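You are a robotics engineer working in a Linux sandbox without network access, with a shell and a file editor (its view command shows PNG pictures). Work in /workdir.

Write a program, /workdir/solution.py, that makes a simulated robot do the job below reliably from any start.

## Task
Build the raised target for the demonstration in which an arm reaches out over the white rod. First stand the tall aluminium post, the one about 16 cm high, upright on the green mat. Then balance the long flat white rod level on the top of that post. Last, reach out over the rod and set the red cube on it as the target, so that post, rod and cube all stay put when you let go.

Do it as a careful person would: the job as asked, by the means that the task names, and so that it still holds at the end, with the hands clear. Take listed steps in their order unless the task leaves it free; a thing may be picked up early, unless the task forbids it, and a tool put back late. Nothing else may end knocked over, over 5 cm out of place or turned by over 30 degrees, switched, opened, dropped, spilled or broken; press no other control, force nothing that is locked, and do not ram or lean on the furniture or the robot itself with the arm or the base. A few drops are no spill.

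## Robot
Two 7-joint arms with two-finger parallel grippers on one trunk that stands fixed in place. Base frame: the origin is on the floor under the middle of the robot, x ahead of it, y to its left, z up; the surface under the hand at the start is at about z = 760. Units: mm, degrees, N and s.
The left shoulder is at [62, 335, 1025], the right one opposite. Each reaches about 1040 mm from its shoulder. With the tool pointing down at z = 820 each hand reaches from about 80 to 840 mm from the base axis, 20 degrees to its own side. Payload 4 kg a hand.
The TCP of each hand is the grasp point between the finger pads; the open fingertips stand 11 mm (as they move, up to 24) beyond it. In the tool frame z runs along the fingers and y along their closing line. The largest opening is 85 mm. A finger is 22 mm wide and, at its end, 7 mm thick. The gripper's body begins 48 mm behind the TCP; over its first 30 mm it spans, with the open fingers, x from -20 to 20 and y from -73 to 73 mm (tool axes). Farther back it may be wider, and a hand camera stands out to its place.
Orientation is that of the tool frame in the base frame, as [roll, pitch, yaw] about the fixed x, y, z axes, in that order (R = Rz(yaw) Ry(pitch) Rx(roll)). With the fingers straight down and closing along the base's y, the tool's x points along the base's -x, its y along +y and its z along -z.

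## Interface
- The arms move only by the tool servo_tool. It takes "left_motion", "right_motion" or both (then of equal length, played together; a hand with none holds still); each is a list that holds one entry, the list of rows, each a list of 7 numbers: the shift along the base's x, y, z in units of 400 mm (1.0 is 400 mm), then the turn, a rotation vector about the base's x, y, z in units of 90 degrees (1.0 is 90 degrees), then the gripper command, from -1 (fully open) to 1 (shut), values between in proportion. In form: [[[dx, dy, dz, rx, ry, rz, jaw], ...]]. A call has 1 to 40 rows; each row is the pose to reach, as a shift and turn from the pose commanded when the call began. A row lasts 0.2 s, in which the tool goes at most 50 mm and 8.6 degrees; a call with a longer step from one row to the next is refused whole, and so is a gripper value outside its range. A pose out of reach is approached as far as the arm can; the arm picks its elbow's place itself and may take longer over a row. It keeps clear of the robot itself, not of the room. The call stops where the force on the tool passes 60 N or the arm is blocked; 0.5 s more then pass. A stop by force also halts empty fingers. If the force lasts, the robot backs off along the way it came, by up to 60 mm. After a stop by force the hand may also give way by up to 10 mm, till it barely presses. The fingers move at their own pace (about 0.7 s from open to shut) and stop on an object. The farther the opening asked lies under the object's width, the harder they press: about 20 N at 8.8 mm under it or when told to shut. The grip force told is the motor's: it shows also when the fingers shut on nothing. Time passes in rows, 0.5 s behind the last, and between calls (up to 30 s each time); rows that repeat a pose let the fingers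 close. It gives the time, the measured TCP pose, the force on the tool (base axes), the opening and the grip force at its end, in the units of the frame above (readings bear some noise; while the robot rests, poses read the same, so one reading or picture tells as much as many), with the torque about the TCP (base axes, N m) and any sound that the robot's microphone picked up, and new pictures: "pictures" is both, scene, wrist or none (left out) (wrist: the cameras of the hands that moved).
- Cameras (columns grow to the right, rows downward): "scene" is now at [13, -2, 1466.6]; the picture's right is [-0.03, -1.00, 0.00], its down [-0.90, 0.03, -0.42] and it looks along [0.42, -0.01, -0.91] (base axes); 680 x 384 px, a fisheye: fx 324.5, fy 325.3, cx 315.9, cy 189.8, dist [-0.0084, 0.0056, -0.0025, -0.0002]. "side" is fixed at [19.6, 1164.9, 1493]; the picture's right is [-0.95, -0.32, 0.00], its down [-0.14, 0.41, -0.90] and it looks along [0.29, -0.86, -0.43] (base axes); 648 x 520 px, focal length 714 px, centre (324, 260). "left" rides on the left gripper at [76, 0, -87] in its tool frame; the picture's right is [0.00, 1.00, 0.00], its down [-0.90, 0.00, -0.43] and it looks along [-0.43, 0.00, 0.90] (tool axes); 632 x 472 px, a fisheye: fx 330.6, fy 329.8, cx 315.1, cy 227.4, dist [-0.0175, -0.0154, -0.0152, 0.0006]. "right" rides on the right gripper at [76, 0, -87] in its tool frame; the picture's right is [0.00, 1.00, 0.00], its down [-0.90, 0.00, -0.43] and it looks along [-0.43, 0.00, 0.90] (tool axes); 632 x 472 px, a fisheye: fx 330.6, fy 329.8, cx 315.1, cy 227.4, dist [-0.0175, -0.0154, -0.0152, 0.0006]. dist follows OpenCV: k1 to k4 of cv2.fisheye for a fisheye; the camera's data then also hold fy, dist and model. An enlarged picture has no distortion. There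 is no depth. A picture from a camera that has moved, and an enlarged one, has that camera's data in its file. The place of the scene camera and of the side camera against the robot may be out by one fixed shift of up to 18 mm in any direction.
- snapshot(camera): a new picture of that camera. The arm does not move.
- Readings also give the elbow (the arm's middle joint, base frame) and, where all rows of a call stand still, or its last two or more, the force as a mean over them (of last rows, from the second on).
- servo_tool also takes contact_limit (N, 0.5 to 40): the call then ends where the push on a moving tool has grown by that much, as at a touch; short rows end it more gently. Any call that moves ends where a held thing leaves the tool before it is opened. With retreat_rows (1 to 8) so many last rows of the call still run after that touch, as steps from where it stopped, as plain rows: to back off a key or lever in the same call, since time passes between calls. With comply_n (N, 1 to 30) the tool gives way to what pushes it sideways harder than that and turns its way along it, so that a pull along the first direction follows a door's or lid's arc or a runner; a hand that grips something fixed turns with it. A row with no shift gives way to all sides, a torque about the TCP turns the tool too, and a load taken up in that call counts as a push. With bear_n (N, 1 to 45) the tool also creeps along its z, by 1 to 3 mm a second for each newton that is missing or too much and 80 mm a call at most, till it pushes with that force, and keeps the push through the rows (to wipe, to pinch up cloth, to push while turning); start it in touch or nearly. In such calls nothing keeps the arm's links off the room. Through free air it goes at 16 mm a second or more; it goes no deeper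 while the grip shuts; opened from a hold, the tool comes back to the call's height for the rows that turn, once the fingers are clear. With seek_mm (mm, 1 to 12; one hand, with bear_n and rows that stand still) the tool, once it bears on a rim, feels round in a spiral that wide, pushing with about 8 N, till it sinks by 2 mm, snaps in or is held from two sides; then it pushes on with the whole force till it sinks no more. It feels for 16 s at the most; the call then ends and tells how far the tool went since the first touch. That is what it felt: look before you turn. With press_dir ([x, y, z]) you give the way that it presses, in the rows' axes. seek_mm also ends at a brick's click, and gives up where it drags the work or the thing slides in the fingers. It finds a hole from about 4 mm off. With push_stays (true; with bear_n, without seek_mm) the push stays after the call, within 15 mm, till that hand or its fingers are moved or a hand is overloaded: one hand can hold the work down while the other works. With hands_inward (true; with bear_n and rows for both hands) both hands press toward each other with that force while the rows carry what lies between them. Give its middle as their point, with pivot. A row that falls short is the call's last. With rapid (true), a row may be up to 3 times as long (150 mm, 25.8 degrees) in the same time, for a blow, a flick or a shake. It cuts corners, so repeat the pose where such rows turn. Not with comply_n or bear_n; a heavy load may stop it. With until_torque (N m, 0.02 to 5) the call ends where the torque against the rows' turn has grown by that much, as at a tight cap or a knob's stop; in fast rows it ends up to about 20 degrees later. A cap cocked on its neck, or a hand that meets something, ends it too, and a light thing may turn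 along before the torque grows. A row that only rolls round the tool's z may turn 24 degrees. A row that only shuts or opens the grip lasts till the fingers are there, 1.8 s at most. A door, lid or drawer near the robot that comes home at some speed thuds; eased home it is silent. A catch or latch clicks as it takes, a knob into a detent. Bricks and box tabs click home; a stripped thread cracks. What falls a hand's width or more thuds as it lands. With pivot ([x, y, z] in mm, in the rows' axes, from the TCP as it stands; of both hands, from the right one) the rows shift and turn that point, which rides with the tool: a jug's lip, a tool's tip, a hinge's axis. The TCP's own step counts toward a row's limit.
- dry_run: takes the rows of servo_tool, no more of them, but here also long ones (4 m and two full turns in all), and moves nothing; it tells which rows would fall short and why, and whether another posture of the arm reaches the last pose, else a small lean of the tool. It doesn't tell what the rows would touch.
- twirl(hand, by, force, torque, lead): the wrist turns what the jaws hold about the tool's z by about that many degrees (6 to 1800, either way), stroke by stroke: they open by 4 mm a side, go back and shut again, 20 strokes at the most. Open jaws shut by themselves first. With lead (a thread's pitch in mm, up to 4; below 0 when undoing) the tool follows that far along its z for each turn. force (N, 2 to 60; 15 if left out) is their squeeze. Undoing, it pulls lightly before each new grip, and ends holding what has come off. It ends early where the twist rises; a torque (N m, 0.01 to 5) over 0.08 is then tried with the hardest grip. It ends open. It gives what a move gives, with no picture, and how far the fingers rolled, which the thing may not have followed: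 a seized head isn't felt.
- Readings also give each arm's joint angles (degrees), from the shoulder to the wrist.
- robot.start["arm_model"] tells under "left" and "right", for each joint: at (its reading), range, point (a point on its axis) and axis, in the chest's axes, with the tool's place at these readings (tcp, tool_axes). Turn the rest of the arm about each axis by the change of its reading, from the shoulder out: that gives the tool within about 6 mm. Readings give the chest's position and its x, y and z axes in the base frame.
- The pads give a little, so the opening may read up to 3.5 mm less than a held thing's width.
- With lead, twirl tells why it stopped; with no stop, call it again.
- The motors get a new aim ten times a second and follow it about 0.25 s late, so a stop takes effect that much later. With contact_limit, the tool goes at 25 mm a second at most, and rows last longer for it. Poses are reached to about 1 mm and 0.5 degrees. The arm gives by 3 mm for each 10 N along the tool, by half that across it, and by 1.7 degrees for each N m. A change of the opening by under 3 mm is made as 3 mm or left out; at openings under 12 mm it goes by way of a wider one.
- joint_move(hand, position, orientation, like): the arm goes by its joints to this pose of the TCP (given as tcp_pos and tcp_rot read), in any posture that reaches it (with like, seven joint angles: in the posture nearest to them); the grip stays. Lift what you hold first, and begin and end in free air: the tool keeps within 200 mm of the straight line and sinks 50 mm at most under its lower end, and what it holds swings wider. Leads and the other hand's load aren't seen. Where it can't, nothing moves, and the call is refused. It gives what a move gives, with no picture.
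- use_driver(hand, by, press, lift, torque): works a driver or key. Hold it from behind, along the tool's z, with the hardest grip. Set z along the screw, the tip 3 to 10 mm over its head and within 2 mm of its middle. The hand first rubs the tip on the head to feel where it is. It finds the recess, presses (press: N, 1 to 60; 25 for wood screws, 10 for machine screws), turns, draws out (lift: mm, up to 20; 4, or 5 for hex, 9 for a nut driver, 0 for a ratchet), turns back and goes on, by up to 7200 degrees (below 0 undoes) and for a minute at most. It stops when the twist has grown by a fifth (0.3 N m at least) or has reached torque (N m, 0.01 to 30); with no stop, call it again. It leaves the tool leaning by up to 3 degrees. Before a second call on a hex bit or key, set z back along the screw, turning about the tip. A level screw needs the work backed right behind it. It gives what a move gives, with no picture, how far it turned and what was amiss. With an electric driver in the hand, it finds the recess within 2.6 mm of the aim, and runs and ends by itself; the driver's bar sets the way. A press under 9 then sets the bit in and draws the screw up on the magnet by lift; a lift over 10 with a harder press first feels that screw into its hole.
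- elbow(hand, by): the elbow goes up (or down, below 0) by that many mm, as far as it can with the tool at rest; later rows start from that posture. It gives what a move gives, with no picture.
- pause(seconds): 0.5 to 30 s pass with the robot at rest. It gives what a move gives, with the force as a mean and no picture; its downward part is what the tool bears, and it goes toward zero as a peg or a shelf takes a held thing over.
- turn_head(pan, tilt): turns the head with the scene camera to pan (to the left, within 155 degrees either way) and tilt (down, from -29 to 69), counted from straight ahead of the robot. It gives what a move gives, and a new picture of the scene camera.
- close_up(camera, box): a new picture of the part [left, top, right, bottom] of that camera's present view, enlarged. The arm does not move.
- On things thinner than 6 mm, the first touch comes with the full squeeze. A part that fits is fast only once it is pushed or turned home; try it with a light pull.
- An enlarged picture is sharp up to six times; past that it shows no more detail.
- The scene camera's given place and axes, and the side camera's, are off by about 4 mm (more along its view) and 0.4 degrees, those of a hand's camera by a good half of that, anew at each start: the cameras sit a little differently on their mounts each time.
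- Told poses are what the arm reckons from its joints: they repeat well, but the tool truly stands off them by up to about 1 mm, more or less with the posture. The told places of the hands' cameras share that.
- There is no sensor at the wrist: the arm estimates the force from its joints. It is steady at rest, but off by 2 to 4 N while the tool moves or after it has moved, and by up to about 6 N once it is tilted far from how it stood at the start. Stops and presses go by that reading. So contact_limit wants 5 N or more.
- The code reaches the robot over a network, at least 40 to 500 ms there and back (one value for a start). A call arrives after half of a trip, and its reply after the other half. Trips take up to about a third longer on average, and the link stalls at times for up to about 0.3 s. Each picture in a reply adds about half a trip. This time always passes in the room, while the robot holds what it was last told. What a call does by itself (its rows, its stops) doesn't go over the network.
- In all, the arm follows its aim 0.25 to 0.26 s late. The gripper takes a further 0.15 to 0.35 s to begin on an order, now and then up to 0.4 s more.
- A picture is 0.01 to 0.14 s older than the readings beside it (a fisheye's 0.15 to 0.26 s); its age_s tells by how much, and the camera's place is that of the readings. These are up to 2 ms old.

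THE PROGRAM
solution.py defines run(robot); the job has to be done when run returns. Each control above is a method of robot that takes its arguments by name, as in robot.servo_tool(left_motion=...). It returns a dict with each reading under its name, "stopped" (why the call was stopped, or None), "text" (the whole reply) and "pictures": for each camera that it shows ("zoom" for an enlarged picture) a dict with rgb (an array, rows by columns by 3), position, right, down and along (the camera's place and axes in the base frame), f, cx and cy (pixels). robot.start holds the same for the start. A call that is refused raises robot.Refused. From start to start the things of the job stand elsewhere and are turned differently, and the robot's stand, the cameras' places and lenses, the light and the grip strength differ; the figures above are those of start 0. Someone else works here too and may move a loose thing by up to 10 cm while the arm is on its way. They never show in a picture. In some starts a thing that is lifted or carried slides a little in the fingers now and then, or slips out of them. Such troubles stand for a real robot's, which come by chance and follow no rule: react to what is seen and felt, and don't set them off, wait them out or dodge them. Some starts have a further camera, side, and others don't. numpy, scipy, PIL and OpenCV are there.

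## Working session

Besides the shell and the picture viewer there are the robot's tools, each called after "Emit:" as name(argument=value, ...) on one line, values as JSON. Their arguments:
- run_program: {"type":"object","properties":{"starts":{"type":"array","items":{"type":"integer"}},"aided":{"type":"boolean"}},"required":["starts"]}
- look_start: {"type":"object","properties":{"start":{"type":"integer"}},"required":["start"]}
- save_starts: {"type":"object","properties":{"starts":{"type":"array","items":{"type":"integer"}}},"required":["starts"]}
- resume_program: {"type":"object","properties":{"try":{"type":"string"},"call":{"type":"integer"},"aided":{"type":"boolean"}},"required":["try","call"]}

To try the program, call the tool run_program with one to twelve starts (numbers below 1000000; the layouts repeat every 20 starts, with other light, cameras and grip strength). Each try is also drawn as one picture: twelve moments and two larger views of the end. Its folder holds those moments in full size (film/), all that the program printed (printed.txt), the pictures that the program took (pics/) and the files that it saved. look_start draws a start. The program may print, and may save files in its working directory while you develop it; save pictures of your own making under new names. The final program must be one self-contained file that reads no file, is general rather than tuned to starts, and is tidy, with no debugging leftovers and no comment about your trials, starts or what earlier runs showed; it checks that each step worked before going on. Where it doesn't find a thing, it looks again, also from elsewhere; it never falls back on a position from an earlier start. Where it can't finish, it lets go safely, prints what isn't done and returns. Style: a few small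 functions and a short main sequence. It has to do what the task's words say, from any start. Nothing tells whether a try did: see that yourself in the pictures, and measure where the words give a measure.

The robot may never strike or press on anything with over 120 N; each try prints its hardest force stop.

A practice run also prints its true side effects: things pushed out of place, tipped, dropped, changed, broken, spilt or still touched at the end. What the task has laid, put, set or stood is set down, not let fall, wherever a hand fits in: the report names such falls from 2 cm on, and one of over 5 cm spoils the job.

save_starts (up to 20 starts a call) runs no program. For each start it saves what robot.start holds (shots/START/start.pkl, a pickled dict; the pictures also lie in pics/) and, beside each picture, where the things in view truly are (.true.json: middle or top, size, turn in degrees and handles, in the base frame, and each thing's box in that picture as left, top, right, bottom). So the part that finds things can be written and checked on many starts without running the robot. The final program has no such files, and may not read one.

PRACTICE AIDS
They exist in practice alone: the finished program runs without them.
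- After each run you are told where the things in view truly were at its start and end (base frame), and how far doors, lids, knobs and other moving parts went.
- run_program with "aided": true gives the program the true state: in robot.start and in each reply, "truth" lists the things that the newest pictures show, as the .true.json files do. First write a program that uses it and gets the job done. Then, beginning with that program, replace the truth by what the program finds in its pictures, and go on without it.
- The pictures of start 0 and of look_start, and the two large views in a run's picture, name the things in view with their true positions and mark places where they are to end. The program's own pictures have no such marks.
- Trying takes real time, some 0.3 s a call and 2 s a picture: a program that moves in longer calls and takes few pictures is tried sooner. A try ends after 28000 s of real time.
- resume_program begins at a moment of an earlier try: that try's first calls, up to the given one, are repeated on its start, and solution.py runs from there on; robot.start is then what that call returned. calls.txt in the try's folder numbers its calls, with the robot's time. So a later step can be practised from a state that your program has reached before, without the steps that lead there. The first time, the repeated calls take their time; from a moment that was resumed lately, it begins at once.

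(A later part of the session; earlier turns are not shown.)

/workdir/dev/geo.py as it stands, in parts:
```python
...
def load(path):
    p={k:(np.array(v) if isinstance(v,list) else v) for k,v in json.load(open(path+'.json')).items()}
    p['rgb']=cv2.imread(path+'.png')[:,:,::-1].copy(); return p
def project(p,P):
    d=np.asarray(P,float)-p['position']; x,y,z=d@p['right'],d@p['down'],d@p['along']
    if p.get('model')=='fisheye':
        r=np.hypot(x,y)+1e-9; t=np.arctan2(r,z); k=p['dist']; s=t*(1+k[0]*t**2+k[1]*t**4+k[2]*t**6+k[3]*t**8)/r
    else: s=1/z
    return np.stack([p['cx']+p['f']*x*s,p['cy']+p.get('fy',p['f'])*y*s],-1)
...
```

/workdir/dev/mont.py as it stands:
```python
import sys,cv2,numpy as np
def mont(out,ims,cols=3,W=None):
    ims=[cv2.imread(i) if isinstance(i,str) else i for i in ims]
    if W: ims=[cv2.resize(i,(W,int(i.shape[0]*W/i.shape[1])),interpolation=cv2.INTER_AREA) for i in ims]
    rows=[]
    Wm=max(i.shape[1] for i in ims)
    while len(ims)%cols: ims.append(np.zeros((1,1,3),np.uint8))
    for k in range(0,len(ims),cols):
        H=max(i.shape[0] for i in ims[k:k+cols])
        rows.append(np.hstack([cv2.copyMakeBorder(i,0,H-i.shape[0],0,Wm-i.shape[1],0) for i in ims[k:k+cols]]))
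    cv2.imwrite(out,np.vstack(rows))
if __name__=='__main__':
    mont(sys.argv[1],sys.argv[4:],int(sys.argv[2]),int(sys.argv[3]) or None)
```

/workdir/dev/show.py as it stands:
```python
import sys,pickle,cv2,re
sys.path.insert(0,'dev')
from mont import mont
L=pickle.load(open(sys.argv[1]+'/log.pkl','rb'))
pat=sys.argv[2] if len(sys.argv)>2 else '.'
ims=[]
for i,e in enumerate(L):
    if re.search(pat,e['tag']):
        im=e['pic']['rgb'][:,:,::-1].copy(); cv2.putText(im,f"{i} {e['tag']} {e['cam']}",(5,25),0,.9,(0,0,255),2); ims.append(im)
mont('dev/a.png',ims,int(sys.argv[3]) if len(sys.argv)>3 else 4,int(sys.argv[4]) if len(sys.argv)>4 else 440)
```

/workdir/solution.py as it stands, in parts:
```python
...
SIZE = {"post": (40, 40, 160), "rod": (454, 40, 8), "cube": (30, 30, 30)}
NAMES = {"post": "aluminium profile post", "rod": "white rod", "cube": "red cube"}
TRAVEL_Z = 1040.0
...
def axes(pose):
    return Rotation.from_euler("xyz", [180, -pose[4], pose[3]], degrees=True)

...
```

```bash
cd /workdir; sed -E 's/ +/ /g; s/\. / /g' runs/004_start10/printed.txt | sed -n '8,42p' | cut -c1-175 | grep -v -E "joint|380"; echo; sed -E 's/ +/ /g; s/\. / /g' runs/004_start3/printed.txt | sed -n '10,24p' | cut -c1-175; python3 dev/show.py runs/004_start1 'rod_(lost|look|at|held_z|lifted)' 4 400
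```

```text
 truth survey cube [ 701 -201 775 129 0.]
 dry left [1008 -29 896 -21 85.] every row is in reach
PLAN post 174 left [1008 -29 896 -21 85.] [582 254 899 30 85.]
 32.7 left move [ 843.2 34.3 1040 -21 85 ] err [ 0 -0.1 0 0.4 0 ] w 85.1 g 0.0 F [-0.3, -0.4, 1.4] q [ 7 52 -23 88 -4 -44 21] e 1286 
 37.0 left ELBOW 42 [905.8 10.3 906.5 -21.1 84.8] err [0 0 0 0 0.] w 85.1 g 0.1 F [-0.4, -3.5, -0.1] q [ 13 71 -15 70 2 -44 13] e 1166 
 37.0 left move [905.7 10.3 905.6 -21 85 ] err [ 0.1 0 0.9 -0.1 -0.2] w 85.1 g 0.1 F [-0.4, -3.5, -0.1] q [ 13 71 -15 70 2 -44 13] e 1166 
 41.0 left ELBOW 78 [956.9 -9.3 900 -20.9 84.9] err [0 0 0 0 0.] w 85.1 g 0.1 F [-2.4, 0.7, 0.3] q [ 17 76 -8 53 2 -34 7] e 1125 
 41.0 left move [956.8 -9.4 900.8 -21 85 ] err [ 0.1 0.1 -0.8 0.1 -0.1] w 85.1 g 0.1 F [-2.4, 0.7, 0.3] q [ 17 76 -8 53 2 -34 7] e 1125 
 45.9 left ELBOW 147 [1008 -29.2 896.7 -21 85 ] err [0 0 0 0 0.] w 85.1 g 0.1 F [0.3, -2.3, 0.3] q [ 19 86 -8 28 3 -20 5] e 1053 
 45.9 left move [1008 -29 896 -21 85.] err [ 0 -0.2 0.7 0 0 ] w 85.1 g 0.1 F [0.3, -2.3, 0.3] q [ 19 86 -8 28 3 -20 5] e 1053 
 48.9 left grip [1008.2 -28.8 896.5 -21 85.2] err [0 0 0 0 0.] w 40.1 g 20.3 F [0.5, -2.0, -0.3] q [ 19 86 -8 28 3 -20 5] e 1052 
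 51.3 left move [1008 -29 976 -21 85.] err [ -6.4 1.7 -78.2 -0 -4.3] w 40.1 g 21.2 F [-2.0, -0.8, -1.4] q [ 19 83 -6 33 0 -16 6] e 1080 stopped in row 5 (left hand): the arm w
 truth post_lost post [997 -26 842 -22 5.]
 54.4 left grip [1001.2 -27.2 897.6 -20.9 80.5] err [0 0 0 0 0.] w 84.7 g 0.0 F [0.4, -1.3, 2.8] q [ 19 82 -6 33 0 -16 6] e 1081 
 57.1 left move [ 833.1 36.9 1080 -20.9 80.5] err [ 0.3 0.1 0.2 -0 0 ] w 84.7 g 0.0 F [-0.4, -0.1, 0.8] q [ 16 43 -7 88 -2 -31 7] e 1335 
 truth survey post [991 -23 840 -22 0.]
 dry left [991 -23 896 -22 70.] every row is in reach
PLAN post 182 left [991 -23 896 -22 70.] [582 254 899 30 70.]
 72.4 left move [ 848.8 34.4 1040 -22 70 ] err [-0.4 0.2 0.8 0.3 -0.3] w 84.7 g 0.0 F [-3.6, -0.5, 1.4] q [ 17 44 -4 80 0 -14 3] e 1326 
 74.3 left move [895.2 15.7 933.6 -22 70 ] err [-0.1 0.3 -0.8 -0.3 0.2] w 84.7 g 0.0 F [-0.7, -1.7, 1.3] q [ 17 59 -5 71 2 -20 3] e 1240 
 77.4 left ELBOW 12 [943.2 -4.1 914.9 -21.7 69.9] err [0 0 0 0 0.] w 84.7 g 0.1 F [-2.4, -3.8, 0.6] q [ 19 67 -4 55 1 -12 3] e 1188 
 77.4 left move [943.1 -3.6 914.8 -22 70 ] err [ 0.1 -0.5 0.1 0.3 -0.1] w 84.7 g 0.1 F [-2.4, -3.8, 0.6] q [ 19 67 -4 55 1 -12 3] e 1188 
 82.3 left ELBOW 87 [991 -23 896.7 -21.8 69.9] err [0 0 0 0 0.] w 84.7 g 0.0 F [-0.5, -1.4, -0.5] q [19 78 -4 33 2 0 3] e 1113 
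 82.3 left move [991 -23 896 -22 70.] err [ 0 0 0.7 0.2 -0.1] w 84.7 g 0.0 F [-0.5, -1.4, -0.5] q [19 78 -4 33 2 0 3] e 1113 
 85.1 left grip [991.4 -22.8 896.7 -22.1 69.9] err [0 0 0 0 0.] w 40.1 g 20.6 F [0.0, -1.8, 3.1] q [19 78 -6 32 3 0 4] e 1112 
 87.5 left move [991 -23 976 -22 70.] err [ -6.7 1.4 -78.1 -0.2 -4.4] w 40.1 g 20.6 F [-0.2, -1.9, 0.1] q [19 76 -6 32 2 6 3] e 1123 stopped in row 5 (left hand): the arm was 
 truth post_lost post [980 -21 842 -22 4.]
 90.6 left grip [984.7 -21.8 899.8 -22.2 65.7] err [0 0 0 0 0.] w 85.1 g 0.2 F [0.4, -2.2, -1.8] q [19 76 -6 32 2 6 3] e 1124 
 93.3 left move [ 832.6 40.2 1080 -22.2 65.7] err [-0.2 1 -0.2 0 -0 ] w 85.1 g 0.0 F [-1.0, -2.3, 0.3] q [16 39 -5 78 2 -3 2] e 1352 
 truth survey post [974 -20 840 -22 0.]
 dry left [974 -20 896 -22 85.] every row is in reach

PLAN post 116 right [1000 -65 896 3 85.] [578 234 899 30 85.]
 29.2 right move [ 823.7 -74.2 1040 3 85 ] err [-0 -0.2 0.6 -0.1 -0.1] w 85.2 g 0.1 F [0.0, 0.1, 0.9] q [ 58 59 54 93 -20 -32 -29] e 1240 
 33.8 right ELBOW 94 [890.9 -70.9 904.9 2.8 84.9] err [0 0 0 0 0.] w 85.2 g 0.1 F [-1.1, 1.0, 1.7] q [ 28 68 6 76 -30 -50 12] e 1184 
 33.8 right move [890.6 -70.7 905.6 3 85 ] err [ 0.3 -0.2 -0.7 -0.2 -0.1] w 85.2 g 0.1 F [-1.1, 1.0, 1.7] q [ 28 68 6 76 -30 -50 12] e 1184 
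 35.9 right ELBOW 53 [944.8 -67.4 901 2.9 84.8] err [0 0 0 0 0.] w 85.2 g 0.0 F [-0.4, 0.8, 1.0] q [ 26 73 7 61 -32 -41 17] e 1148 
 35.9 right move [945.3 -67.9 900.8 3 85 ] err [-0.5 0.5 0.2 -0.1 -0.2] w 85.2 g 0.0 F [-0.4, 0.8, 1.0] q [ 26 73 7 61 -32 -41 17] e 1148 
 40.0 right ELBOW 108 [1000 -65.3 896 2.9 85.3] err [0 0 0 0 0.] w 85.2 g 0.0 F [-0.7, 1.0, 1.6] q [ 24 81 8 42 -38 -31 24] e 1092 
 40.0 right move [1000 -65 896 3 85.] err [ 0 -0.3 0 -0.1 0.3] w 85.2 g 0.0 F [-0.7, 1.0, 1.6] q [ 24 81 8 42 -38 -31 24] e 1092 
 42.6 right grip [1000.6 -65.5 895.9 3 85.4] err [0 0 0 0 0.] w 40.0 g 31.8 F [0.4, 0.4, 1.2] q [ 24 81 8 42 -38 -31 24] e 1091 
 45.2 right ELBOW 55 [1000 -64.3 979.6 3 85 ] err [0 0 0 0 0.] w 40.0 g 31.7 F [0.2, -0.1, -1.0] q [ 25 72 10 46 -43 -26 29] e 1152 
 45.2 right move [1000 -65 976 3 85.] err [ 0 0.7 3.6 -0 0 ] w 40.0 g 31.7 F [0.2, -0.1, -1.0] q [ 25 72 10 46 -43 -26 29] e 1152 
 truth post_lifted post [999 -64 923 -86 1.]
 51.3 right move [578 234 976 30 85.] err [-0.4 -0.1 -3.5 0 -0.1] w 40.0 g 31.1 F [-1.3, 1.4, -2.4] q [ 55 53 -5 100 -32 -63 18] e 1278 
 52.9 right move [578 234 919 30 85.] err [ 0.5 -0.2 -0.1 0.1 0 ] w 40.0 g 31.7 F [0.0, 1.0, -1.7] q [ 54 60 -6 98 -30 -68 15] e 1236 
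 truth post_held post [577 234 863 -59 1.]
```

View /workdir/dev/a.png

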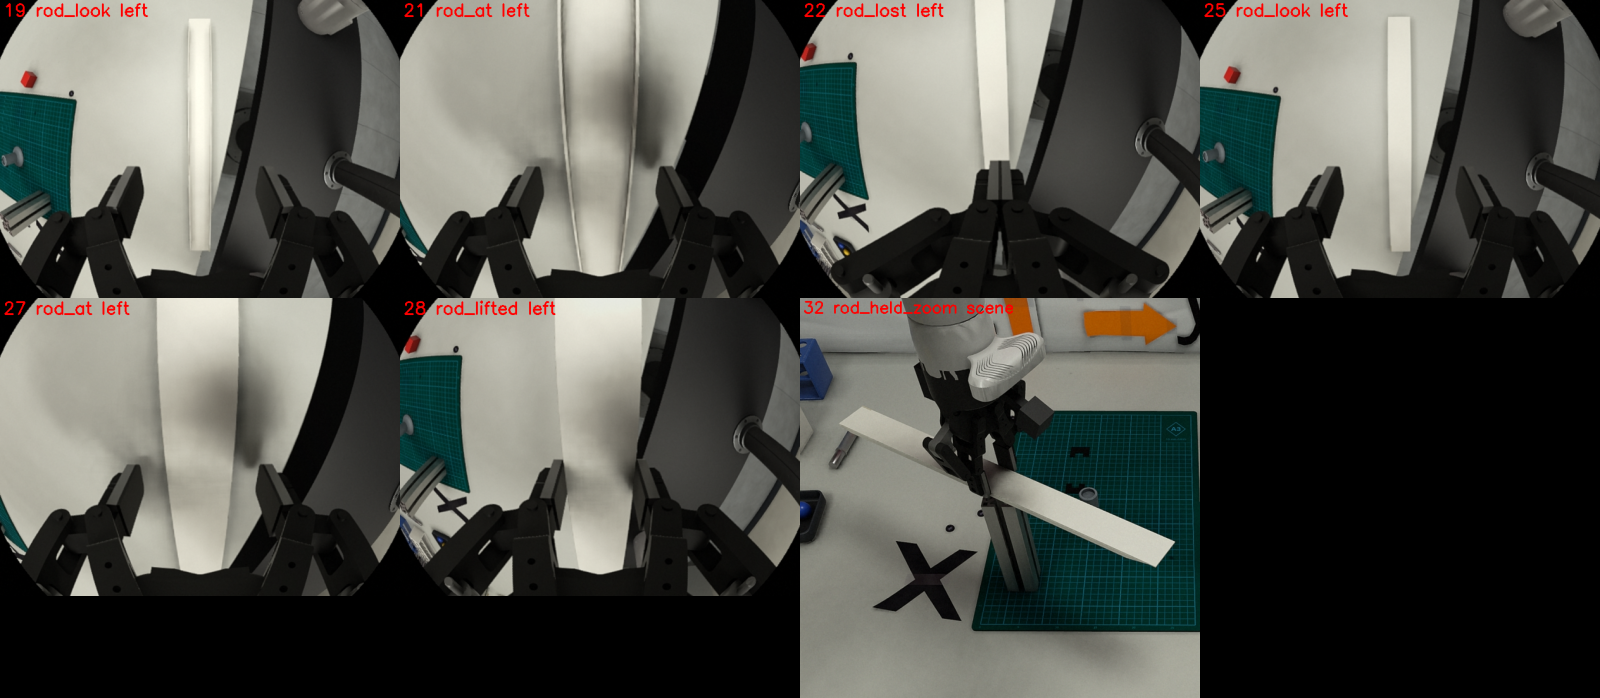

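```bash
cd /workdir; cat > dev/rect.py <<'E'
import sys,pickle; sys.path.insert(0,'dev')
from geo import *; from mont import mont
def rect(e,z=0,s=0.5,L=250,W=32):
    t=e['truth']['white rod']; a=np.radians(t['yaw']); u=np.array([np.cos(a),np.sin(a),0]); v=np.array([-u[1],u[0],0])
    A,B=np.meshgrid(np.arange(-L,L,s),np.arange(-W,W,s))
    P=np.array(t['centre'])+[0,0,z]+A[...,None]*u+B[...,None]*v
    uv=project(e['pic'],P).astype(np.float32)
    im=cv2.remap(e['pic']['rgb'],uv[...,0],uv[...,1],cv2.INTER_CUBIC)[:,:,::-1].copy()
    cv2.putText(im,e['tag'],(5,14),0,.5,(0,0,255),1); return im
ims=[]
for r in ['004_start2','004_start4']:
    L=pickle.load(open(f'runs/{r}/log.pkl','rb'))
    for tag in ['survey','survey_zoom','rod_look','rod_near','rod_held_zoom','cube_held','cube_left']:
        ims.append(rect([e for e in L if e['tag']==tag][0],s=0.55))
mont('dev/a.png',ims[:7]+ims[7:],2)
for r in ['004_start2','004_start4','004_start3']:
  L=pickle.load(open(f'runs/{r}/log.pkl','rb'))
  for tag in ['rod_look','rod_near']:
    im=rect([e for e in L if e['tag']==tag][0],z=0,s=1,L=60,W=28).astype(float).mean(2)
    print(tag,' '.join('%d'%v for v in im[:,100:120].mean(1)))
E
python3 dev/rect.py
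```

```text
rod_look 184 182 180 178 176 171 166 160 176 206 202 190 192 197 198 201 204 205 206 210 213 214 215 216 216 216 216 216 215 215 215 214 214 214 211 207 205 203 202 201 199 196 188 179 171 164 164 175 179 160 146 138 141 146 149 153
rod_near 189 185 180 175 169 161 156 150 162 226 166 144 168 176 188 198 203 207 209 210 210 210 209 209 209 207 208 207 206 206 204 203 201 201 200 197 195 192 188 182 176 168 157 149 145 141 130 115 187 152 115 119 122 127 131 134
rod_look 202 199 195 192 189 186 183 181 179 176 173 177 189 202 209 212 215 218 220 220 222 224 228 231 233 232 231 232 231 231 231 231 229 230 230 229 228 227 224 220 217 214 212 209 207 204 202 194 184 186 191 184 174 173 178 182
rod_near 185 183 181 176 169 163 157 153 146 178 196 125 146 157 163 170 175 179 181 181 180 179 179 177 175 174 171 171 169 167 165 162 160 159 157 157 155 154 151 150 147 143 140 134 128 123 119 113 94 156 150 113 116 119 123 127
rod_look 190 193 203 200 193 198 210 213 216 217 218 219 221 223 226 230 232 236 237 238 240 240 240 241 242 242 242 242 242 242 243 242 240 236 234 233 234 231 228 219 204 191 186 183 182 183 188 191 193 194 197 200 202 202 204 207
rod_near 173 170 167 171 198 175 134 162 166 171 176 183 187 189 194 198 200 199 201 202 200 200 200 200 201 200 202 203 203 204 204 205 205 205 202 200 197 191 185 182 173 133 204 193 140 147 151 152 154 159 163 167 169 172 175 176
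```

View /workdir/dev/a.png

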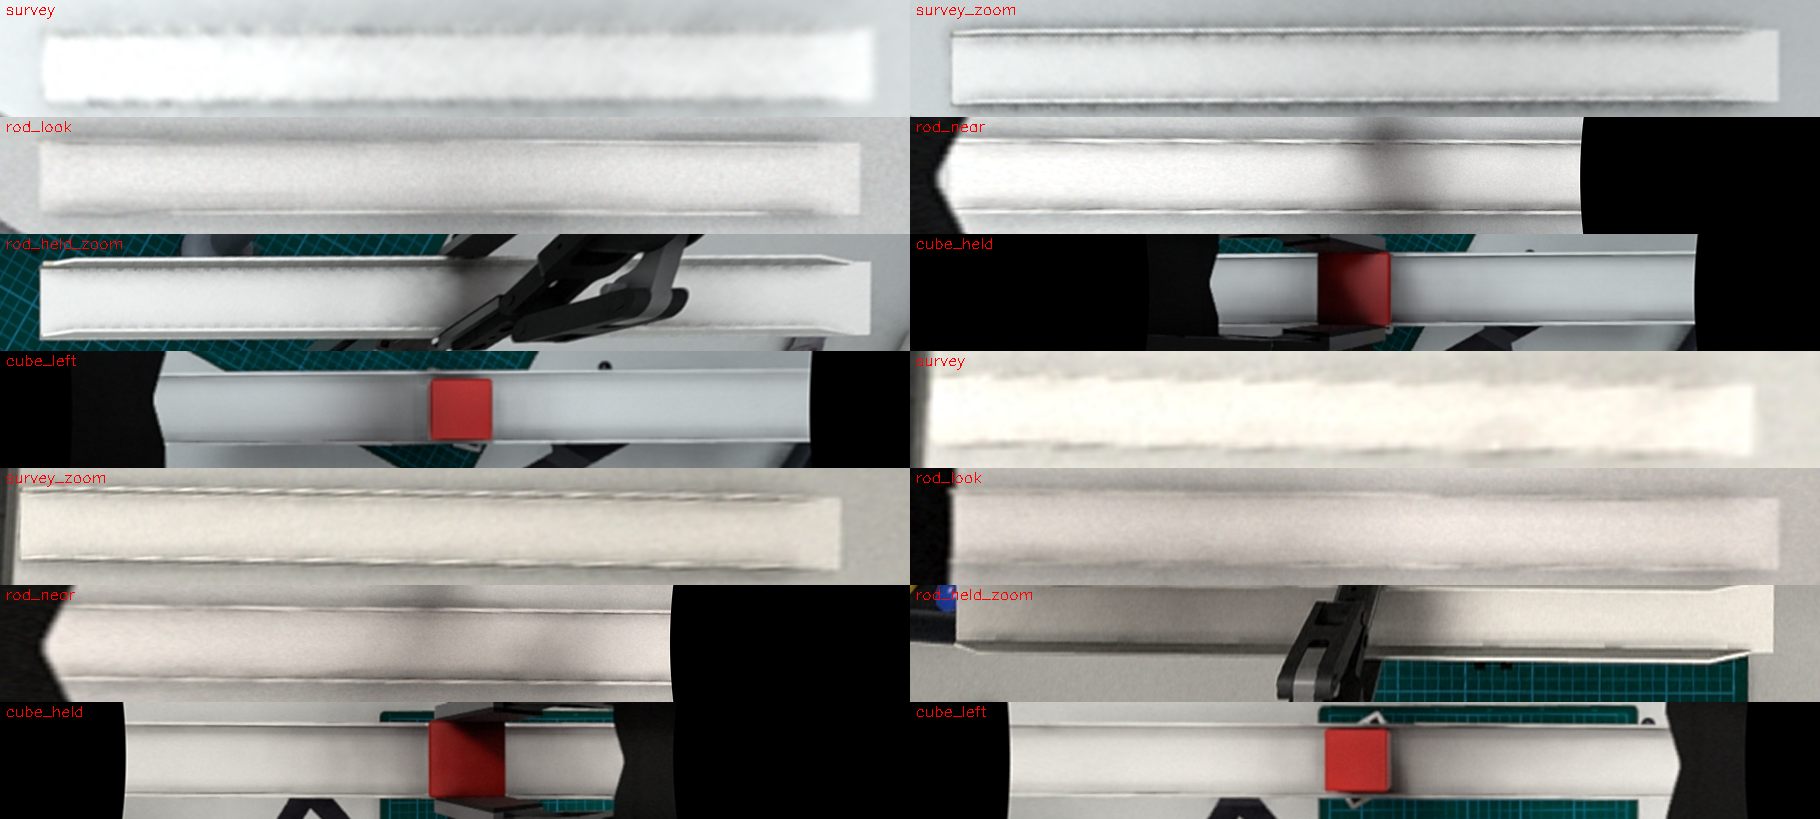

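```bash
cd /workdir; cat > dev/vis.py <<'E'
import cv2
import numpy as np
from scipy.spatial.transform import Rotation

TABLE = 760.0
RNG = np.random.default_rng(0)


def pixels(picture, x, y, z):
    """Column and row of points given in the camera's axes."""
    if picture.get("model") == "fisheye":
        radius = np.sqrt(x * x + y * y) + 1e-6
        angle = np.arctan2(radius, z)
        k1, k2, k3, k4 = map(float, picture["dist"])
        a2 = angle * angle
        scale = angle * (1 + a2 * (k1 + a2 * (k2 + a2 * (k3 + a2 * k4)))) / radius
    else:
        scale = 1 / np.maximum(z, 1)
    return (picture["cx"] + picture["f"] * x * scale,
            picture["cy"] + picture.get("fy", picture["f"]) * y * scale)


def camera_axes(picture):
    return np.array([picture["right"], picture["down"], picture["along"]])


def project(picture, points):
    local = (points - picture["position"]) @ camera_axes(picture).T
    return np.stack(pixels(picture, *np.moveaxis(local, -1, 0)), -1).astype(np.float32)


def edge(corners, normal, spacing, signed=True):
    """Samples (point, tangent, normal, signed) of a line whose bright side is on its left."""
    rows = []
    for a, b in zip(np.array(corners[:-1], float), np.array(corners[1:], float)):
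        length = np.linalg.norm(b - a)
        count = max(1, round(length / spacing))
        rows += [[*(a + (b - a) * (i + 0.5) / count), *(b - a) / length, *normal, signed]
                 for i in range(count)]
    return np.array(rows)


def copies(edges, axis, angles):
    turns = [Rotation.from_euler(axis, a, degrees=True).as_matrix() for a in angles]
    return np.vstack([np.c_[(edges[:, :9].reshape(-1, 3) @ t.T).reshape(-1, 9), edges[:, 9]]
                      for t in turns])


def post_edges():
    slot = [(20, -4.1), (15.7, -4.1), (15.7, -10), (13.2, -10), (7.8, -4.4)]
    slot += [(x, -y) for x, y in slot[::-1]]
    corner = [(12.8, 12.8), (12.8, 17.8), (17.8, 17.8), (17.8, 12.8), (12.8, 12.8)]
    bore = [(0, 3.4), (2.4, 2.4), (3.4, 0)]
    end = [edge([(x, y, 80) for x, y in line], (0, 0, 1), 4) for line in (slot, corner, bore)]
    side = [edge([(20, -4.1, -78), (20, -4.1, 78)], (1, 0, 0), 8),
            edge([(20, 19.6, -78), (20, 19.6, 78)], (1, 0, 0), 16, False),
            edge([(20, -19, 80), (20, -5, 80)], (1, 0, 0), 7, False),
            edge([(20, 5, 80), (20, 19, 80)], (1, 0, 0), 7, False)]
    return copies(copies(np.vstack(end + side), "z", (0, 90, 180, 270)), "x", (0, 180))


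def rod_edges():
    return copies(np.vstack([edge([(-205, -20, 4), (205, -20, 4)], (0, 0, 1), 6),
                             edge([(227, -18, -1), (227, 18, -1)], (0, 0, 1), 2)]), "z", (0, 180))


def cube_edges():
    face = copies(edge([(-13, -14.8, 14.8), (13, -14.8, 14.8)], (0, 0, 1), 4), "z", (0, 90, 180, 270))
    return np.vstack([copies(face, "x", (0, 90, 180, 270)), copies(face, "y", (90, 270))])


EDGES = {"post": post_edges(), "rod": rod_edges(), "cube": cube_edges()}


def redness(rgb):
    r, g, b = np.moveaxis(rgb.astype(np.float32), -1, 0)
    return np.clip(2.5 * (r - np.maximum(g, b)) / (r + 12) - 0.3, 0, 1)


def edge_field(picture, kind, blur):
    """The picture's gradient, scaled so that faint and strong edges count nearly alike."""
    rgb = picture["rgb"]
    image = 0.15 * redness(rgb) if kind == "cube" else np.log(rgb.mean(2, dtype=np.float32) + 15)
    smooth = cv2.GaussianBlur(image, (0, 0), blur)
    field = blur * np.dstack(np.gradient(smooth)[::-1])
    peak = cv2.dilate(np.linalg.norm(field, axis=2), np.ones((2 * int(blur + 1) + 1,) * 2))
    return (field / (peak[..., None] + 0.008)).astype(np.float32)


def body_axes(poses):
    return Rotation.from_euler("yz", poses[..., :2:-1], degrees=True)


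def match(picture, field, edges, poses):
    """How well the edges, put at each of the poses, lie on those of the picture (1 is best)."""
    to_camera = camera_axes(picture)
    turn = (to_camera @ body_axes(poses).as_matrix()).astype(np.float32)
    centre = ((poses[:, :3] - picture["position"]) @ to_camera.T).astype(np.float32)
    point, tangent, normal = (np.einsum("nij,kj->ink", turn, edges[:, i:i + 3].astype(np.float32), optimize=True)
                              for i in (0, 3, 6))
    point = point + centre.T[..., None]
    u, v = pixels(picture, *point)
    du, dv = np.subtract(pixels(picture, *(point + tangent)), (u, v))
    gu, gv = np.moveaxis(cv2.remap(field, u, v, cv2.INTER_LINEAR), -1, 0)
    across, along = (gu * dv - gv * du, gu * du + gv * dv) / (np.sqrt(du * du + dv * dv) + 1e-6)
    fit = np.where(edges[:, 9] > 0, across, np.abs(across) - np.abs(along))
    facing = np.clip(-5 * (point * normal).sum(0) / np.linalg.norm(centre, axis=1)[:, None], 0, 1)
    return (fit * facing).sum(1) / (facing.sum(1) + 1e-6)


def pixel_size(picture, pose):
    return np.linalg.norm(pose[:3] - picture["position"]) / picture["f"]


def refine(picture, kind, pose, spread):
    """The best fitting pose near the given one, and its score."""
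    cover = np.diag(np.square(spread, dtype=float))
    for blur in (2.5, 1.2, 0.5):
        field = edge_field(picture, kind, max(0.9, blur / pixel_size(picture, pose)))
        cover = cover + np.diag(np.square(spread) * 0.02)
        for _ in range(6):
            poses = RNG.multivariate_normal(pose, cover, 160)
            best = poses[np.argsort(match(picture, field, EDGES[kind], poses))[-16:]]
            cover = 0.3 * cover + 0.7 * (best - pose).T @ (best - pose) / len(best)
            pose = best.mean(0)
    return pose, match(picture, field, EDGES[kind], pose[None])[0]


def search(picture, kind, middle, extent, spread, count):
    poses = middle + np.array(extent) * RNG.uniform(-1, 1, (count, 5))
    field = edge_field(picture, kind, max(0.9, 2.5 / pixel_size(picture, middle)))
    for samples, keep in ((40 if kind == "post" else 16, 2000), (240, 60)):
        edges = RNG.permutation(EDGES[kind])[:samples]
        scores = np.concatenate([match(picture, field, edges, part)
                                 for part in np.array_split(poses, len(poses) // 2000 + 1)])
        poses = poses[np.argsort(-scores)[:keep]]
    fits = []
    while len(poses) and len(fits) < 5:
        fits.append(refine(picture, kind, poses[0], spread))
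        poses = poses[np.linalg.norm(poses[:, :3] - poses[0, :3], axis=1) > 30]
    return sorted(fits, key=lambda fit: -fit[1])
E
cat > dev/tl.py <<'E'
import sys,pickle,time,glob,re; sys.path.insert(0,'dev')
from vis import *
from collections import defaultdict
np.set_printoptions(suppress=True,precision=1,linewidth=200)
N={"post": "aluminium profile post", "rod": "white rod", "cube": "red cube"}
R=defaultdict(list)
rng=np.random.default_rng(1)
for f in sorted(glob.glob('runs/00[34]*/log.pkl')):
    for e in pickle.load(open(f,'rb')):
        kinds=[e['tag'].split('_')[0]] if 'survey' not in e['tag'] else []
        if e['tag']=='cube_held': kinds=['cube','rod']
        if e['tag'] in('rod_held_zoom','rod_beside'): kinds=['post','rod']
        if 'done' in e['tag'] and 'zoom' in e['tag']: kinds=list({'post',kinds[0]})
        if not re.search(sys.argv[1],e['tag']): continue
        for k in kinds:
            if N[k] not in e['truth'] or 'lost' in e['tag']: continue
            t=e['truth'][N[k]]; T=np.r_[t['centre'],t['yaw'],0]
            sp=np.array([4,4,3,3 if k!='rod' else 1,0.])
            if e['cam']=='scene': sp=np.array([10,10,8,3 if k!='rod' else 1,0.])
            g=T+sp*rng.uniform(-1,1,5)*0.7
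            t0=time.time(); p,s=refine(e['pic'],k,g,sp); dt=time.time()-t0
            d=p-T; a=np.radians(T[3])
            if k=='rod': d[:2]=[d[0]*np.cos(a)+d[1]*np.sin(a),-d[0]*np.sin(a)+d[1]*np.cos(a)]
            R[e['tag'],k].append(np.r_[d[:4],s,dt])
for key,v in R.items():
    v=np.array(v); print('%-16s %-5s n%d'%(*key,len(v)),'rms',np.sqrt((v[:,:4]**2).mean(0)),'max',np.abs(v[:,:4]).max(0),'score',(100*v[:,4]).round().astype(int),'t %.2f'%v[:,5].mean())
E
python3 dev/tl.py .
```

```text
post_look        post  n11 rms [2.1 1.7 2.2 0.3] max [3.5 2.8 4.3 0.7] score [79 79 78 77 81 78 83 73 74 81 86] t 0.23
post_near        post  n11 rms [1.9 1.5 2.  0.4] max [3.1 2.3 3.7 0.8] score [79 80 79 80 81 80 78 77 80 81 87] t 0.20
post_at          post  n11 rms [1.7 1.3 2.2 0.4] max [3.2 2.1 3.8 0.7] score [67 83 83 58 73 58 63 58 84 73 71] t 0.21
post_lifted      post  n8 rms [1.9 1.3 2.5 0.3] max [3.1 2.1 4.  0.7] score [66 82 56 63 56 84 69 69] t 0.21
post_held        post  n7 rms [2.2 1.3 2.  0.3] max [4.  1.9 3.6 0.5] score [73 89 60 71 59 86 63] t 0.21
post_down        post  n7 rms [2.  1.2 2.3 0.3] max [3.2 2.2 4.1 0.8] score [74 89 59 74 59 85 72] t 0.20
post_left        post  n7 rms [2.1 1.2 2.4 0.3] max [3.4 2.5 3.7 0.7] score [82 82 77 84 75 76 87] t 0.20
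post_done        post  n7 rms [10.5  6.8  4.5  1.9] max [24.2 13.1  8.9  4.1] score [52 43 48 51 45 51 39] t 0.20
post_done_zoom   post  n7 rms [6.6 6.6 4.7 0.3] max [12.4 14.5  8.3  0.4] score [84 83 75 78 81 80 81] t 0.28
rod_look         rod   n7 rms [3.6 2.7 5.6 0.4] max [ 7.1  6.4 11.7  0.6] score [69 75 84 62 65 68 62] t 0.12
rod_near         rod   n7 rms [40.2  3.7 21.6  0.3] max [68.8  5.9 38.6  0.6] score [54 63 62 60 60 46 56] t 0.13
rod_at           rod   n7 rms [12.3  4.1 21.9  0.5] max [28.6  8.3 43.3  0.9] score [42 40 38 12 35 15 41] t 0.14
rod_lifted       rod   n6 rms [29.6  6.1 15.2  2.8] max [63.2 12.4 22.3  6.5] score [29 30 21 18 33 32] t 0.14
rod_beside       post  n6 rms [1.8 2.7 3.4 0.4] max [3.3 5.1 6.6 0.6] score [64 61 63 62 69 58] t 0.19
rod_beside       rod   n6 rms [12.7  3.4 18.4  0.7] max [23.1  5.6 24.4  1.7] score [32 20 22 31 36 26] t 0.14
rod_held         rod   n12 rms [ 6.6  9.6 14.6  0.6] max [16.1 24.3 25.1  1.3] score [31 43 20 55 33 65 35 49 35 56 21 50] t 0.13
rod_held_zoom    post  n6 rms [7.7 7.6 4.3 3.1] max [14.4 16.7  5.2  7.4] score [47 52 52 52 43 55] t 0.22
rod_held_zoom    rod   n6 rms [7.1 6.1 8.1 0.5] max [15.2 11.2 16.7  0.9] score [43 59 65 49 58 44] t 0.16
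rod_down         rod   n6 rms [13.5  3.9 16.4  0.5] max [24.5  7.1 24.5  0.7] score [25 18 25 36 40 26] t 0.14
rod_left         rod   n6 rms [36.1  3.6 22.8  1.6] max [65.4  5.7 41.1  2.4] score [26 51 30 34 56 44] t 0.13
rod_done         rod   n6 rms [ 7.3 11.   8.6  0.6] max [15.  19.4 18.8  1. ] score [55 77 70 62 70 59] t 0.11
rod_done_zoom    rod   n6 rms [15.6 35.8 51.4  1. ] max [ 21.4  83.8 115.3   2.3] score [23 49 35 34 34 31] t 0.19
rod_done_zoom    post  n6 rms [8.5 7.1 7.  1.5] max [15.7 14.  14.4  2.7] score [37 43 41 44 45 47] t 0.23
cube_look        cube  n6 rms [2.7 1.4 5.1 0.4] max [4.7 3.2 8.9 0.7] score [54 82 57 55 55 58] t 0.10
cube_near        cube  n6 rms [2.4 1.5 4.8 0.4] max [4.4 2.7 9.1 0.9] score [82 58 82 83 82 82] t 0.11
cube_at          cube  n6 rms [2.1 1.2 3.3 0.4] max [3.9 2.4 5.5 0.6] score [85 58 84 81 84 83] t 0.11
cube_lifted      cube  n6 rms [2.2 1.3 3.  0.6] max [3.9 2.3 4.2 1. ] score [68 50 65 64 66 59] t 0.11
cube_held        cube  n6 rms [1.8 1.8 3.6 0.4] max [2.9 2.6 5.1 0.6] score [73 47 61 72 67 66] t 0.11
cube_held        rod   n6 rms [ 6.6  3.5 24.8  1.3] max [10.3  5.  46.8  2.3] score [26 20 24 31 23 42] t 0.13
cube_down        cube  n6 rms [1.9 2.1 3.6 0.5] max [3.6 3.1 5.3 1.2] score [69 46 64 75 68 67] t 0.11
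cube_left        cube  n6 rms [2.1 2.3 7.3 0.5] max [ 4.2  3.9 10.6  0.6] score [57 78 61 59 58 59] t 0.10
cube_done        cube  n6 rms [28.  14.8 20.9  6. ] max [39.4 24.1 28.4 14.4] score [39 39 40 39 39 47] t 0.09
cube_done_zoom   cube  n6 rms [11.9  8.5 11.3  1.1] max [17.9 11.3 18.7  1.9] score [37 42 34 37 36 36] t 0.18
cube_done_zoom   post  n6 rms [8.2 6.8 4.5 2.5] max [13.6 15.6  5.3  6. ] score [43 48 40 46 46 48] t 0.24
```

```bash
cd /workdir; cp solution.py dev/aided.py; cat > dev/core.py <<'E'
"""Stand the post on the mat, balance the rod on the post and set the cube on the rod.

A pose is [x, y, z, yaw, pitch] in mm and degrees, the pitch tipping the top toward the yaw.
A hand's x points to its camera and its z up the wrist; the rod is long in x, the post in z.
"""
import itertools

import cv2
import numpy as np
from scipy.spatial.transform import Rotation

TABLE, MAT = 760.0, 763.0
TRAVEL_HEIGHT = 1040.0
SHOULDERS = {"right": np.array([62.0, -335, 1025]), "left": np.array([62.0, 335, 1025])}
SIZES = {"post": (40, 40, 160), "rod": (454, 40, 8), "cube": (30, 30, 30)}
LEANS = {"post": (0, 20, 40, 55, 70, 85), "rod": (0, 12, 24), "cube": (0, 15, 30, 45, 55)}
LEAST_SCORE = {"post": 0.45, "rod": 0.3, "rod middle": 0.25, "cube": 0.5}
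RANDOM = np.random.default_rng(0)


class Setback(Exception):
    """A step did not work, and the table has to be looked at anew."""


def require(condition, complaint):
    if not condition:
        raise Setback(complaint)


# Poses

def wrap(angle, period=360):
    return (angle + period / 2) % period - period / 2


def axes(pose):
    return Rotation.from_euler("yz", pose[..., :2:-1], degrees=True)


def shifted(pose, own=(0, 0, 0), up=0):
    return np.r_[pose[:3] + axes(pose).apply(own) + [0, 0, up], pose[3:]]


def at_height(pose, z):
    return np.r_[pose[:2], z, pose[3:]]


def carried(rider, old, new):
    """Where the rider gets to as something fixed to it goes from the old pose to the new."""
    offset = axes(old).inv().apply(rider[:3] - old[:3])
    return np.r_[shifted(new, offset)[:3], rider[3:] + new[3:] - old[3:]]


def apart(a, b):
    return np.linalg.norm(a[..., :2] - b[..., :2], axis=-1)


def half_height(kind, pitch):
    length, _, height = SIZES[kind]
    return (length * np.abs(np.sin(np.radians(pitch))) + height * np.abs(np.cos(np.radians(pitch)))) / 2


def corners(kind, pose, margin):
    box = np.array(list(itertools.product((-1, 1), repeat=3))) * (np.array(SIZES[kind]) / 2 + margin)
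    return pose[:3] + axes(pose).apply(box)


# Vision: the edges of a thing's known shape are fitted to those in a picture

def edge(line, normal, spacing, behind=(0, 0, 0), signed=True):
    """Samples of a line with its bright side on the left, seen while `behind` faces away."""
    rows = []
    for a, b in zip(np.array(line[:-1], float), np.array(line[1:], float)):
        length = np.linalg.norm(b - a)
        count = max(1, round(length / spacing))
        rows += [[*(a + (b - a) * (i + 0.5) / count), *(b - a) / length, *normal, *behind, signed]
                 for i in range(count)]
    return np.array(rows)


def copies(edges, axis, angles):
    turns = [Rotation.from_euler(axis, angle, degrees=True) for angle in angles]
    return np.vstack([np.c_[turn.apply(edges[:, :12].reshape(-1, 3)).reshape(-1, 12), edges[:, 12]]
                      for turn in turns])


def post_edges():
    slot = [(20, -4.1), (15.7, -4.1), (15.7, -10), (13.2, -10), (7.8, -4.4)]
    slot += [(x, -y) for x, y in slot[::-1]]
    hole = [(12.8, 12.8), (12.8, 17.8), (17.8, 17.8), (17.8, 12.8), (12.8, 12.8)]
    bore = [(0, 3.4), (2.4, 2.4), (3.4, 0)]
    end = [edge([(x, y, 80) for x, y in line], (0, 0, 1), 4) for line in (slot, hole, bore)]
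    side = [edge([(20, -4.1, -78), (20, -4.1, 78)], (1, 0, 0), 8),
            edge([(20, 19.6, -78), (20, 19.6, 78)], (1, 0, 0), 16, signed=False),
            edge([(20, -19, 80), (20, -5, 80)], (1, 0, 0), 7, signed=False),
            edge([(20, 5, 80), (20, 19, 80)], (1, 0, 0), 7, signed=False)]
    return copies(copies(np.vstack(end + side), "z", (0, 90, 180, 270)), "x", (0, 180))


def rod_edges():
    side = edge([(-205, -20, 4), (205, -20, 4)], (0, 0, 1), 5)
    end = edge([(227, -18, -1), (227, 18, -1)], (0, 0, 1), 2)
    return copies(np.vstack([side, end]), "z", (0, 180))


def cube_edges():
    outline = edge([(-13, -14.8, 14.8), (13, -14.8, 14.8)], (0, 0, 1), 4, behind=(0, -1, 0))
    face = copies(outline, "z", (0, 90, 180, 270))
    return np.vstack([copies(face, "x", (0, 90, 180, 270)), copies(face, "y", (90, 270))])


EDGES = {"post": post_edges(), "rod": rod_edges(), "cube": cube_edges()}
EDGES["rod middle"] = EDGES["rod"][np.abs(EDGES["rod"][:, 0]) < 110]


def camera_axes(picture):
    return np.array([picture["right"], picture["down"], picture["along"]])


def pixels(picture, x, y, z):
    """Columns and rows of points that are given in the camera's axes."""
    if picture.get("model") == "fisheye":
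        radius = np.sqrt(x * x + y * y) + 1e-6
        angle = np.arctan2(radius, z)
        scale = angle * np.polyval(np.float32([*picture["dist"][::-1], 1]), angle * angle) / radius
    else:
        scale = 1 / np.maximum(z, 1)
    return (picture["cx"] + picture["f"] * x * scale,
            picture["cy"] + picture.get("fy", picture["f"]) * y * scale)


def project(picture, points):
    local = (points - picture["position"]) @ camera_axes(picture).T
    return np.stack(pixels(picture, *np.moveaxis(local, -1, 0)), -1).astype(np.float32)


def sample(image, picture, points):
    return cv2.remap(np.float32(image), project(picture, points), None, cv2.INTER_LINEAR)


def green(picture):
    r, g, b = np.moveaxis(cv2.GaussianBlur(np.float32(picture["rgb"]), (0, 0), 1), -1, 0)
    return (g > 1.5 * r + 8) & (g > 0.75 * b)


def edge_field(picture, model, pose, blur_mm):
    """The picture's gradient, scaled so that faint edges count almost as much as strong ones."""
    r, g, b = np.moveaxis(np.float32(picture["rgb"]), -1, 0)
    if model == "cube":
        image = 0.15 * np.clip(2.5 * (r - np.maximum(g, b)) / (r + 12) - 0.3, 0, 1)
    else:
        image = np.log(r + g + b + 45)
    blur = max(0.9, blur_mm * picture["f"] / np.linalg.norm(pose[:3] - picture["position"]))
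    field = blur * np.dstack(np.gradient(cv2.GaussianBlur(image, (0, 0), blur))[::-1])
    peak = cv2.dilate(np.linalg.norm(field, axis=2), np.ones((2 * int(blur) + 3,) * 2))
    return np.float32(field / (peak[..., None] + 0.008))


def match(picture, field, edges, poses):
    """For each pose, how well the edges lie on those of the picture: 1 at best, 0 by chance."""
    turn = np.float32(camera_axes(picture) @ axes(poses).as_matrix()).swapaxes(0, 1)
    centre = np.float32(camera_axes(picture) @ (poses[:, :3] - picture["position"]).T)[..., None]
    point, tangent, normal, behind = (turn @ np.float32(edges[:, i:i + 3].T) for i in (0, 3, 6, 9))
    point += centre
    u, v = pixels(picture, *point)
    du, dv = np.subtract(pixels(picture, *(point + tangent)), (u, v))
    gu, gv = np.moveaxis(cv2.remap(field, u, v, cv2.INTER_LINEAR), -1, 0)
    across, along = (gu * dv - gv * du, gu * du + gv * dv) / (np.sqrt(du * du + dv * dv) + 1e-6)
    fit = np.where(edges[:, 12] > 0, across, np.abs(across) - np.abs(along))
    sight = point / np.linalg.norm(centre, axis=0)
    weight = np.clip(-5 * (sight * normal).sum(0), 0, 1) * ((sight * behind).sum(0) >= 0)
    return (fit * weight).sum(1) / (weight.sum(1) + 1e-6)


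def scattered(pose, offsets):
    """The poses at these offsets (along, across, up, yaw, pitch) from a pose."""
    turn = Rotation.from_euler("z", pose[3], degrees=True)
    return pose + np.c_[turn.apply(offsets[:, :3]), offsets[:, 3:]]


def refine(picture, model, guess, limits):
    """The score and pose of the best fit within the limits (along, across, up, yaw, pitch)."""
    mean, cover = np.zeros(5), np.eye(5) / 4
    for blur in (2.5, 1.2, 0.5):
        field = edge_field(picture, model, guess, blur)
        cover = cover + np.eye(5) / 200
        for count in (400, 160, 160, 160, 160, 160):
            trials = np.clip(RANDOM.multivariate_normal(mean, cover, count), -1, 1)
            best = trials[match(picture, field, EDGES[model], scattered(guess, trials * limits)).argsort()[-16:]]
            cover = 0.3 * cover + 0.7 * (best - mean).T @ (best - mean) / len(best)
            mean = best.mean(0)
    pose = scattered(guess, mean[None] * limits)
    return match(picture, field, EDGES[model], pose)[0], pose[0]


def shortlist(picture, model, poses):
    """The few distinct ones among many poses that fit the picture best."""
    field = edge_field(picture, model, poses.mean(0), 2.5)
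    for samples, keep in ((16 if model == "rod" else 48, 2000), (300, 100)):
        edges = RANDOM.permutation(EDGES[model])[:samples]
        parts = np.array_split(poses, len(poses) // 1000 + 1)
        poses = poses[np.concatenate([match(picture, field, edges, p) for p in parts]).argsort()[:-keep:-1]]
    chosen = []
    while len(poses) and len(chosen) < 4:
        chosen.append(poses[0])
        poses = poses[apart(poses, poses[0]) > 20]
    return chosen


def resting_poses(kind, middle, extent, floor, pitches, count):
    """Random poses of a thing whose lowest edge is on the floor, within extent of middle."""
    xy = middle[:2] + np.array(extent) * RANDOM.uniform(-1, 1, (count, 2))
    pitch = RANDOM.uniform(*pitches, count)
    return np.c_[xy, floor + half_height(kind, pitch), RANDOM.uniform(-180, 180, count), pitch]


def best_fit(picture, kind, poses, limits):
    fits = [refine(picture, kind, guess, limits) for guess in shortlist(picture, kind, poses)]
    return sorted(fits, key=lambda fit: -fit[0])
E
cat > dev/tg.py <<'E'
import sys,pickle,time,glob,re,json; sys.path.insert(0,'dev')
from core import *
np.set_printoptions(suppress=True,precision=0,linewidth=200)
N={"post": "aluminium profile post", "rod": "white rod", "cube": "red cube"}
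k=sys.argv[1]; cases=[]
for f in sorted(glob.glob('runs/00[34]*/log.pkl')):
    L=pickle.load(open(f,'rb'))
    cases+=[(f[9:-8]+e['tag'][6:],e['pic'],L[0]['truth']) for e in L[:2]]
if len(sys.argv)>2:
  cases=[]
  for s in range(20):
    T={t['name']:t for f in glob.glob(f'shots/{s}/pics/*.true.json') for t in json.load(open(f))['things']}
    cases.append((str(s),pickle.load(open(f'shots/{s}/start.pkl','rb'))['pictures']['scene'],T))
for name,p,T in cases:
    t=T[N[k]]; t=np.r_[t['centre'],t['yaw'],0]; t0=time.time()
    poses=resting_poses(k,np.array([640,0]),(460,650),TABLE,(0,0),{'post':150000,'rod':300000,'cube':100000}[k])
    fits=best_fit(p,k,poses,{'post':(25,25,20,25,0),'rod':(120,12,22,3,0),'cube':(12,12,8,45,0)}[k])
    print('%-14s %.1fs'%(name,time.time()-t0),' | '.join('%.2f %s'%(s,('OK%d'%apart(q,t) if apart(q,t)<35 else q[:2])) for s,q in fits))
E
for k in post rod cube; do echo $k; python3 dev/tg.py $k; done
```

```text
post
start0         1.3s 0.39 OK13 | 0.39 OK12 | 0.39 OK10 | 0.35 OK31
start0_zoom    1.4s 0.56 OK10 | 0.56 OK11 | 0.56 OK4 | 0.54 OK16
start1         1.3s 0.39 OK24 | 0.39 OK26 | 0.39 OK7 | 0.31 [ 765. -176.]
start1_zoom    1.4s 0.62 OK9 | 0.62 OK10 | 0.62 OK10 | 0.61 OK15
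start10        1.3s 0.37 [1050.  -15.] | 0.36 OK21 | 0.35 OK12 | 0.28 [604.  20.]
start10_zoom   1.4s 0.56 OK11 | 0.56 OK11 | 0.54 [1045.  -23.] | 0.31 OK7
start2         1.4s 0.47 OK2 | 0.47 OK5 | 0.46 OK7 | 0.22 [538.  37.]
start2_zoom    1.3s 0.63 OK8 | 0.63 OK8 | 0.62 OK2 | 0.34 OK27
start3         1.3s 0.38 OK21 | 0.38 OK18 | 0.38 OK30 | 0.27 [658.  16.]
start3_zoom    1.3s 0.52 OK18 | 0.52 [1033.  -86.] | 0.51 [1033.  -86.] | 0.32 [549.  -1.]
start4         1.3s 0.43 OK1 | 0.43 OK1 | 0.43 OK3 | 0.43 OK16
start4_zoom    1.4s 0.63 OK4 | 0.63 OK4 | 0.63 OK7 | 0.23 [ 716. -335.]
start7         1.2s 0.40 OK23 | 0.40 OK23 | 0.39 OK4 | 0.39 [ 858. -257.]
start7_zoom    1.3s 0.65 OK4 | 0.65 OK5 | 0.64 OK12 | 0.63 OK26
rod
start0         1.1s 0.43 [ 218. -132.] | 0.43 [ 679. -582.] | 0.43 [ 679. -582.] | 0.43 [227. 334.]
start0_zoom    1.2s 0.45 [ 219. -148.] | 0.44 [ 218. -148.] | 0.42 [220. 130.] | 0.41 [ 767. -106.]
start1         1.0s 0.53 [1046. -680.] | 0.47 OK20 | 0.47 [245. -38.] | 0.43 [237. 575.]
start1_zoom    1.2s 0.44 [243. -56.] | 0.42 [ 244. -196.] | 0.39 [806. -63.] | 0.38 [1092. -213.]
start10        1.1s 0.50 [1035. -607.] | 0.43 [227. -28.] | 0.43 [227. -28.] | 0.43 [227. -28.]
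start10_zoom   1.1s 0.44 [229. -54.] | 0.44 [737. 346.] | 0.40 [1097.  428.] | 0.40 [1097.  428.]
start2         1.1s 0.55 [1022. -613.] | 0.48 [685. 340.] | 0.44 [224. -17.] | 0.41 [224. 229.]
start2_zoom    1.2s 0.44 [735. 340.] | 0.43 [227. -53.] | 0.43 [227. -52.] | 0.43 [762. 331.]
start3         1.1s 0.53 [1016. -633.] | 0.45 [218. 538.] | 0.44 [218. 491.] | 0.43 [221. 212.]
start3_zoom    1.2s 0.43 [228. -75.] | 0.43 [225. -78.] | 0.43 [723. 319.] | 0.41 [220. 222.]
start4         1.1s 0.44 [712. 236.] | 0.43 [217. 575.] | 0.42 [ 721. -637.] | 0.42 [ 217. -585.]
start4_zoom    1.2s 0.68 OK14 | 0.50 [ 698. -110.] | 0.43 [217. -94.] | 0.40 [1079. -283.]
start7         1.1s 0.57 [1090.  144.] | 0.57 [1090.  144.] | 0.57 [1090.  144.] | 0.57 [1090.  144.]
start7_zoom    1.2s 0.57 [1105.   64.] | 0.57 [1105.   65.] | 0.57 [1104.   65.] | 0.56 [1099.   63.]
cube
start0         0.7s 0.71 OK7 | 0.44 [713. 592.] | 0.43 [700. 582.]
start0_zoom    0.9s 0.77 OK4 | 0.77 OK4 | 0.34 [694. 578.] | 0.33 [713. 594.]
start1         0.8s 0.74 OK28 | 0.50 [733. 645.] | 0.50 [731. 643.] | 0.47 [714. 628.]
start1_zoom    0.9s 0.79 OK24 | 0.69 OK8 | 0.34 [719. 629.] | 0.33 [737. 646.]
start10        0.7s 0.76 OK18 | 0.76 OK18 | 0.73 OK9
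start10_zoom   0.9s 0.81 OK15 | 0.81 OK15 | 0.77 OK7 | 0.18 [710. 642.]
start2         0.7s 0.72 OK8 | 0.70 OK4 | 0.64 OK13
start2_zoom    0.9s 0.79 OK6 | 0.70 OK9 | 0.70 OK10 | 0.19 [721. 653.]
start3         0.8s 0.76 OK20 | 0.76 OK20 | 0.66 OK15 | 0.49 [697. 660.]
start3_zoom    0.9s 0.78 OK20 | 0.73 OK17 | 0.22 [707. 620.] | 0.22 [724. 637.]
start4         0.8s 0.77 OK3 | 0.47 [695. 583.] | 0.47 [692. 581.] | 0.46 [1109.  223.]
start4_zoom    0.9s 0.79 OK6 | 0.49 [1110.  221.] | 0.34 [679. 571.] | 0.33 [697. 586.]
start7         0.8s 0.75 OK19 | 0.64 OK23 | 0.45 [721. 637.] | 0.44 [705. 625.]
start7_zoom    0.9s 0.81 OK17 | 0.60 OK20 | 0.33 [699. 615.] | 0.31 [719. 638.]
```

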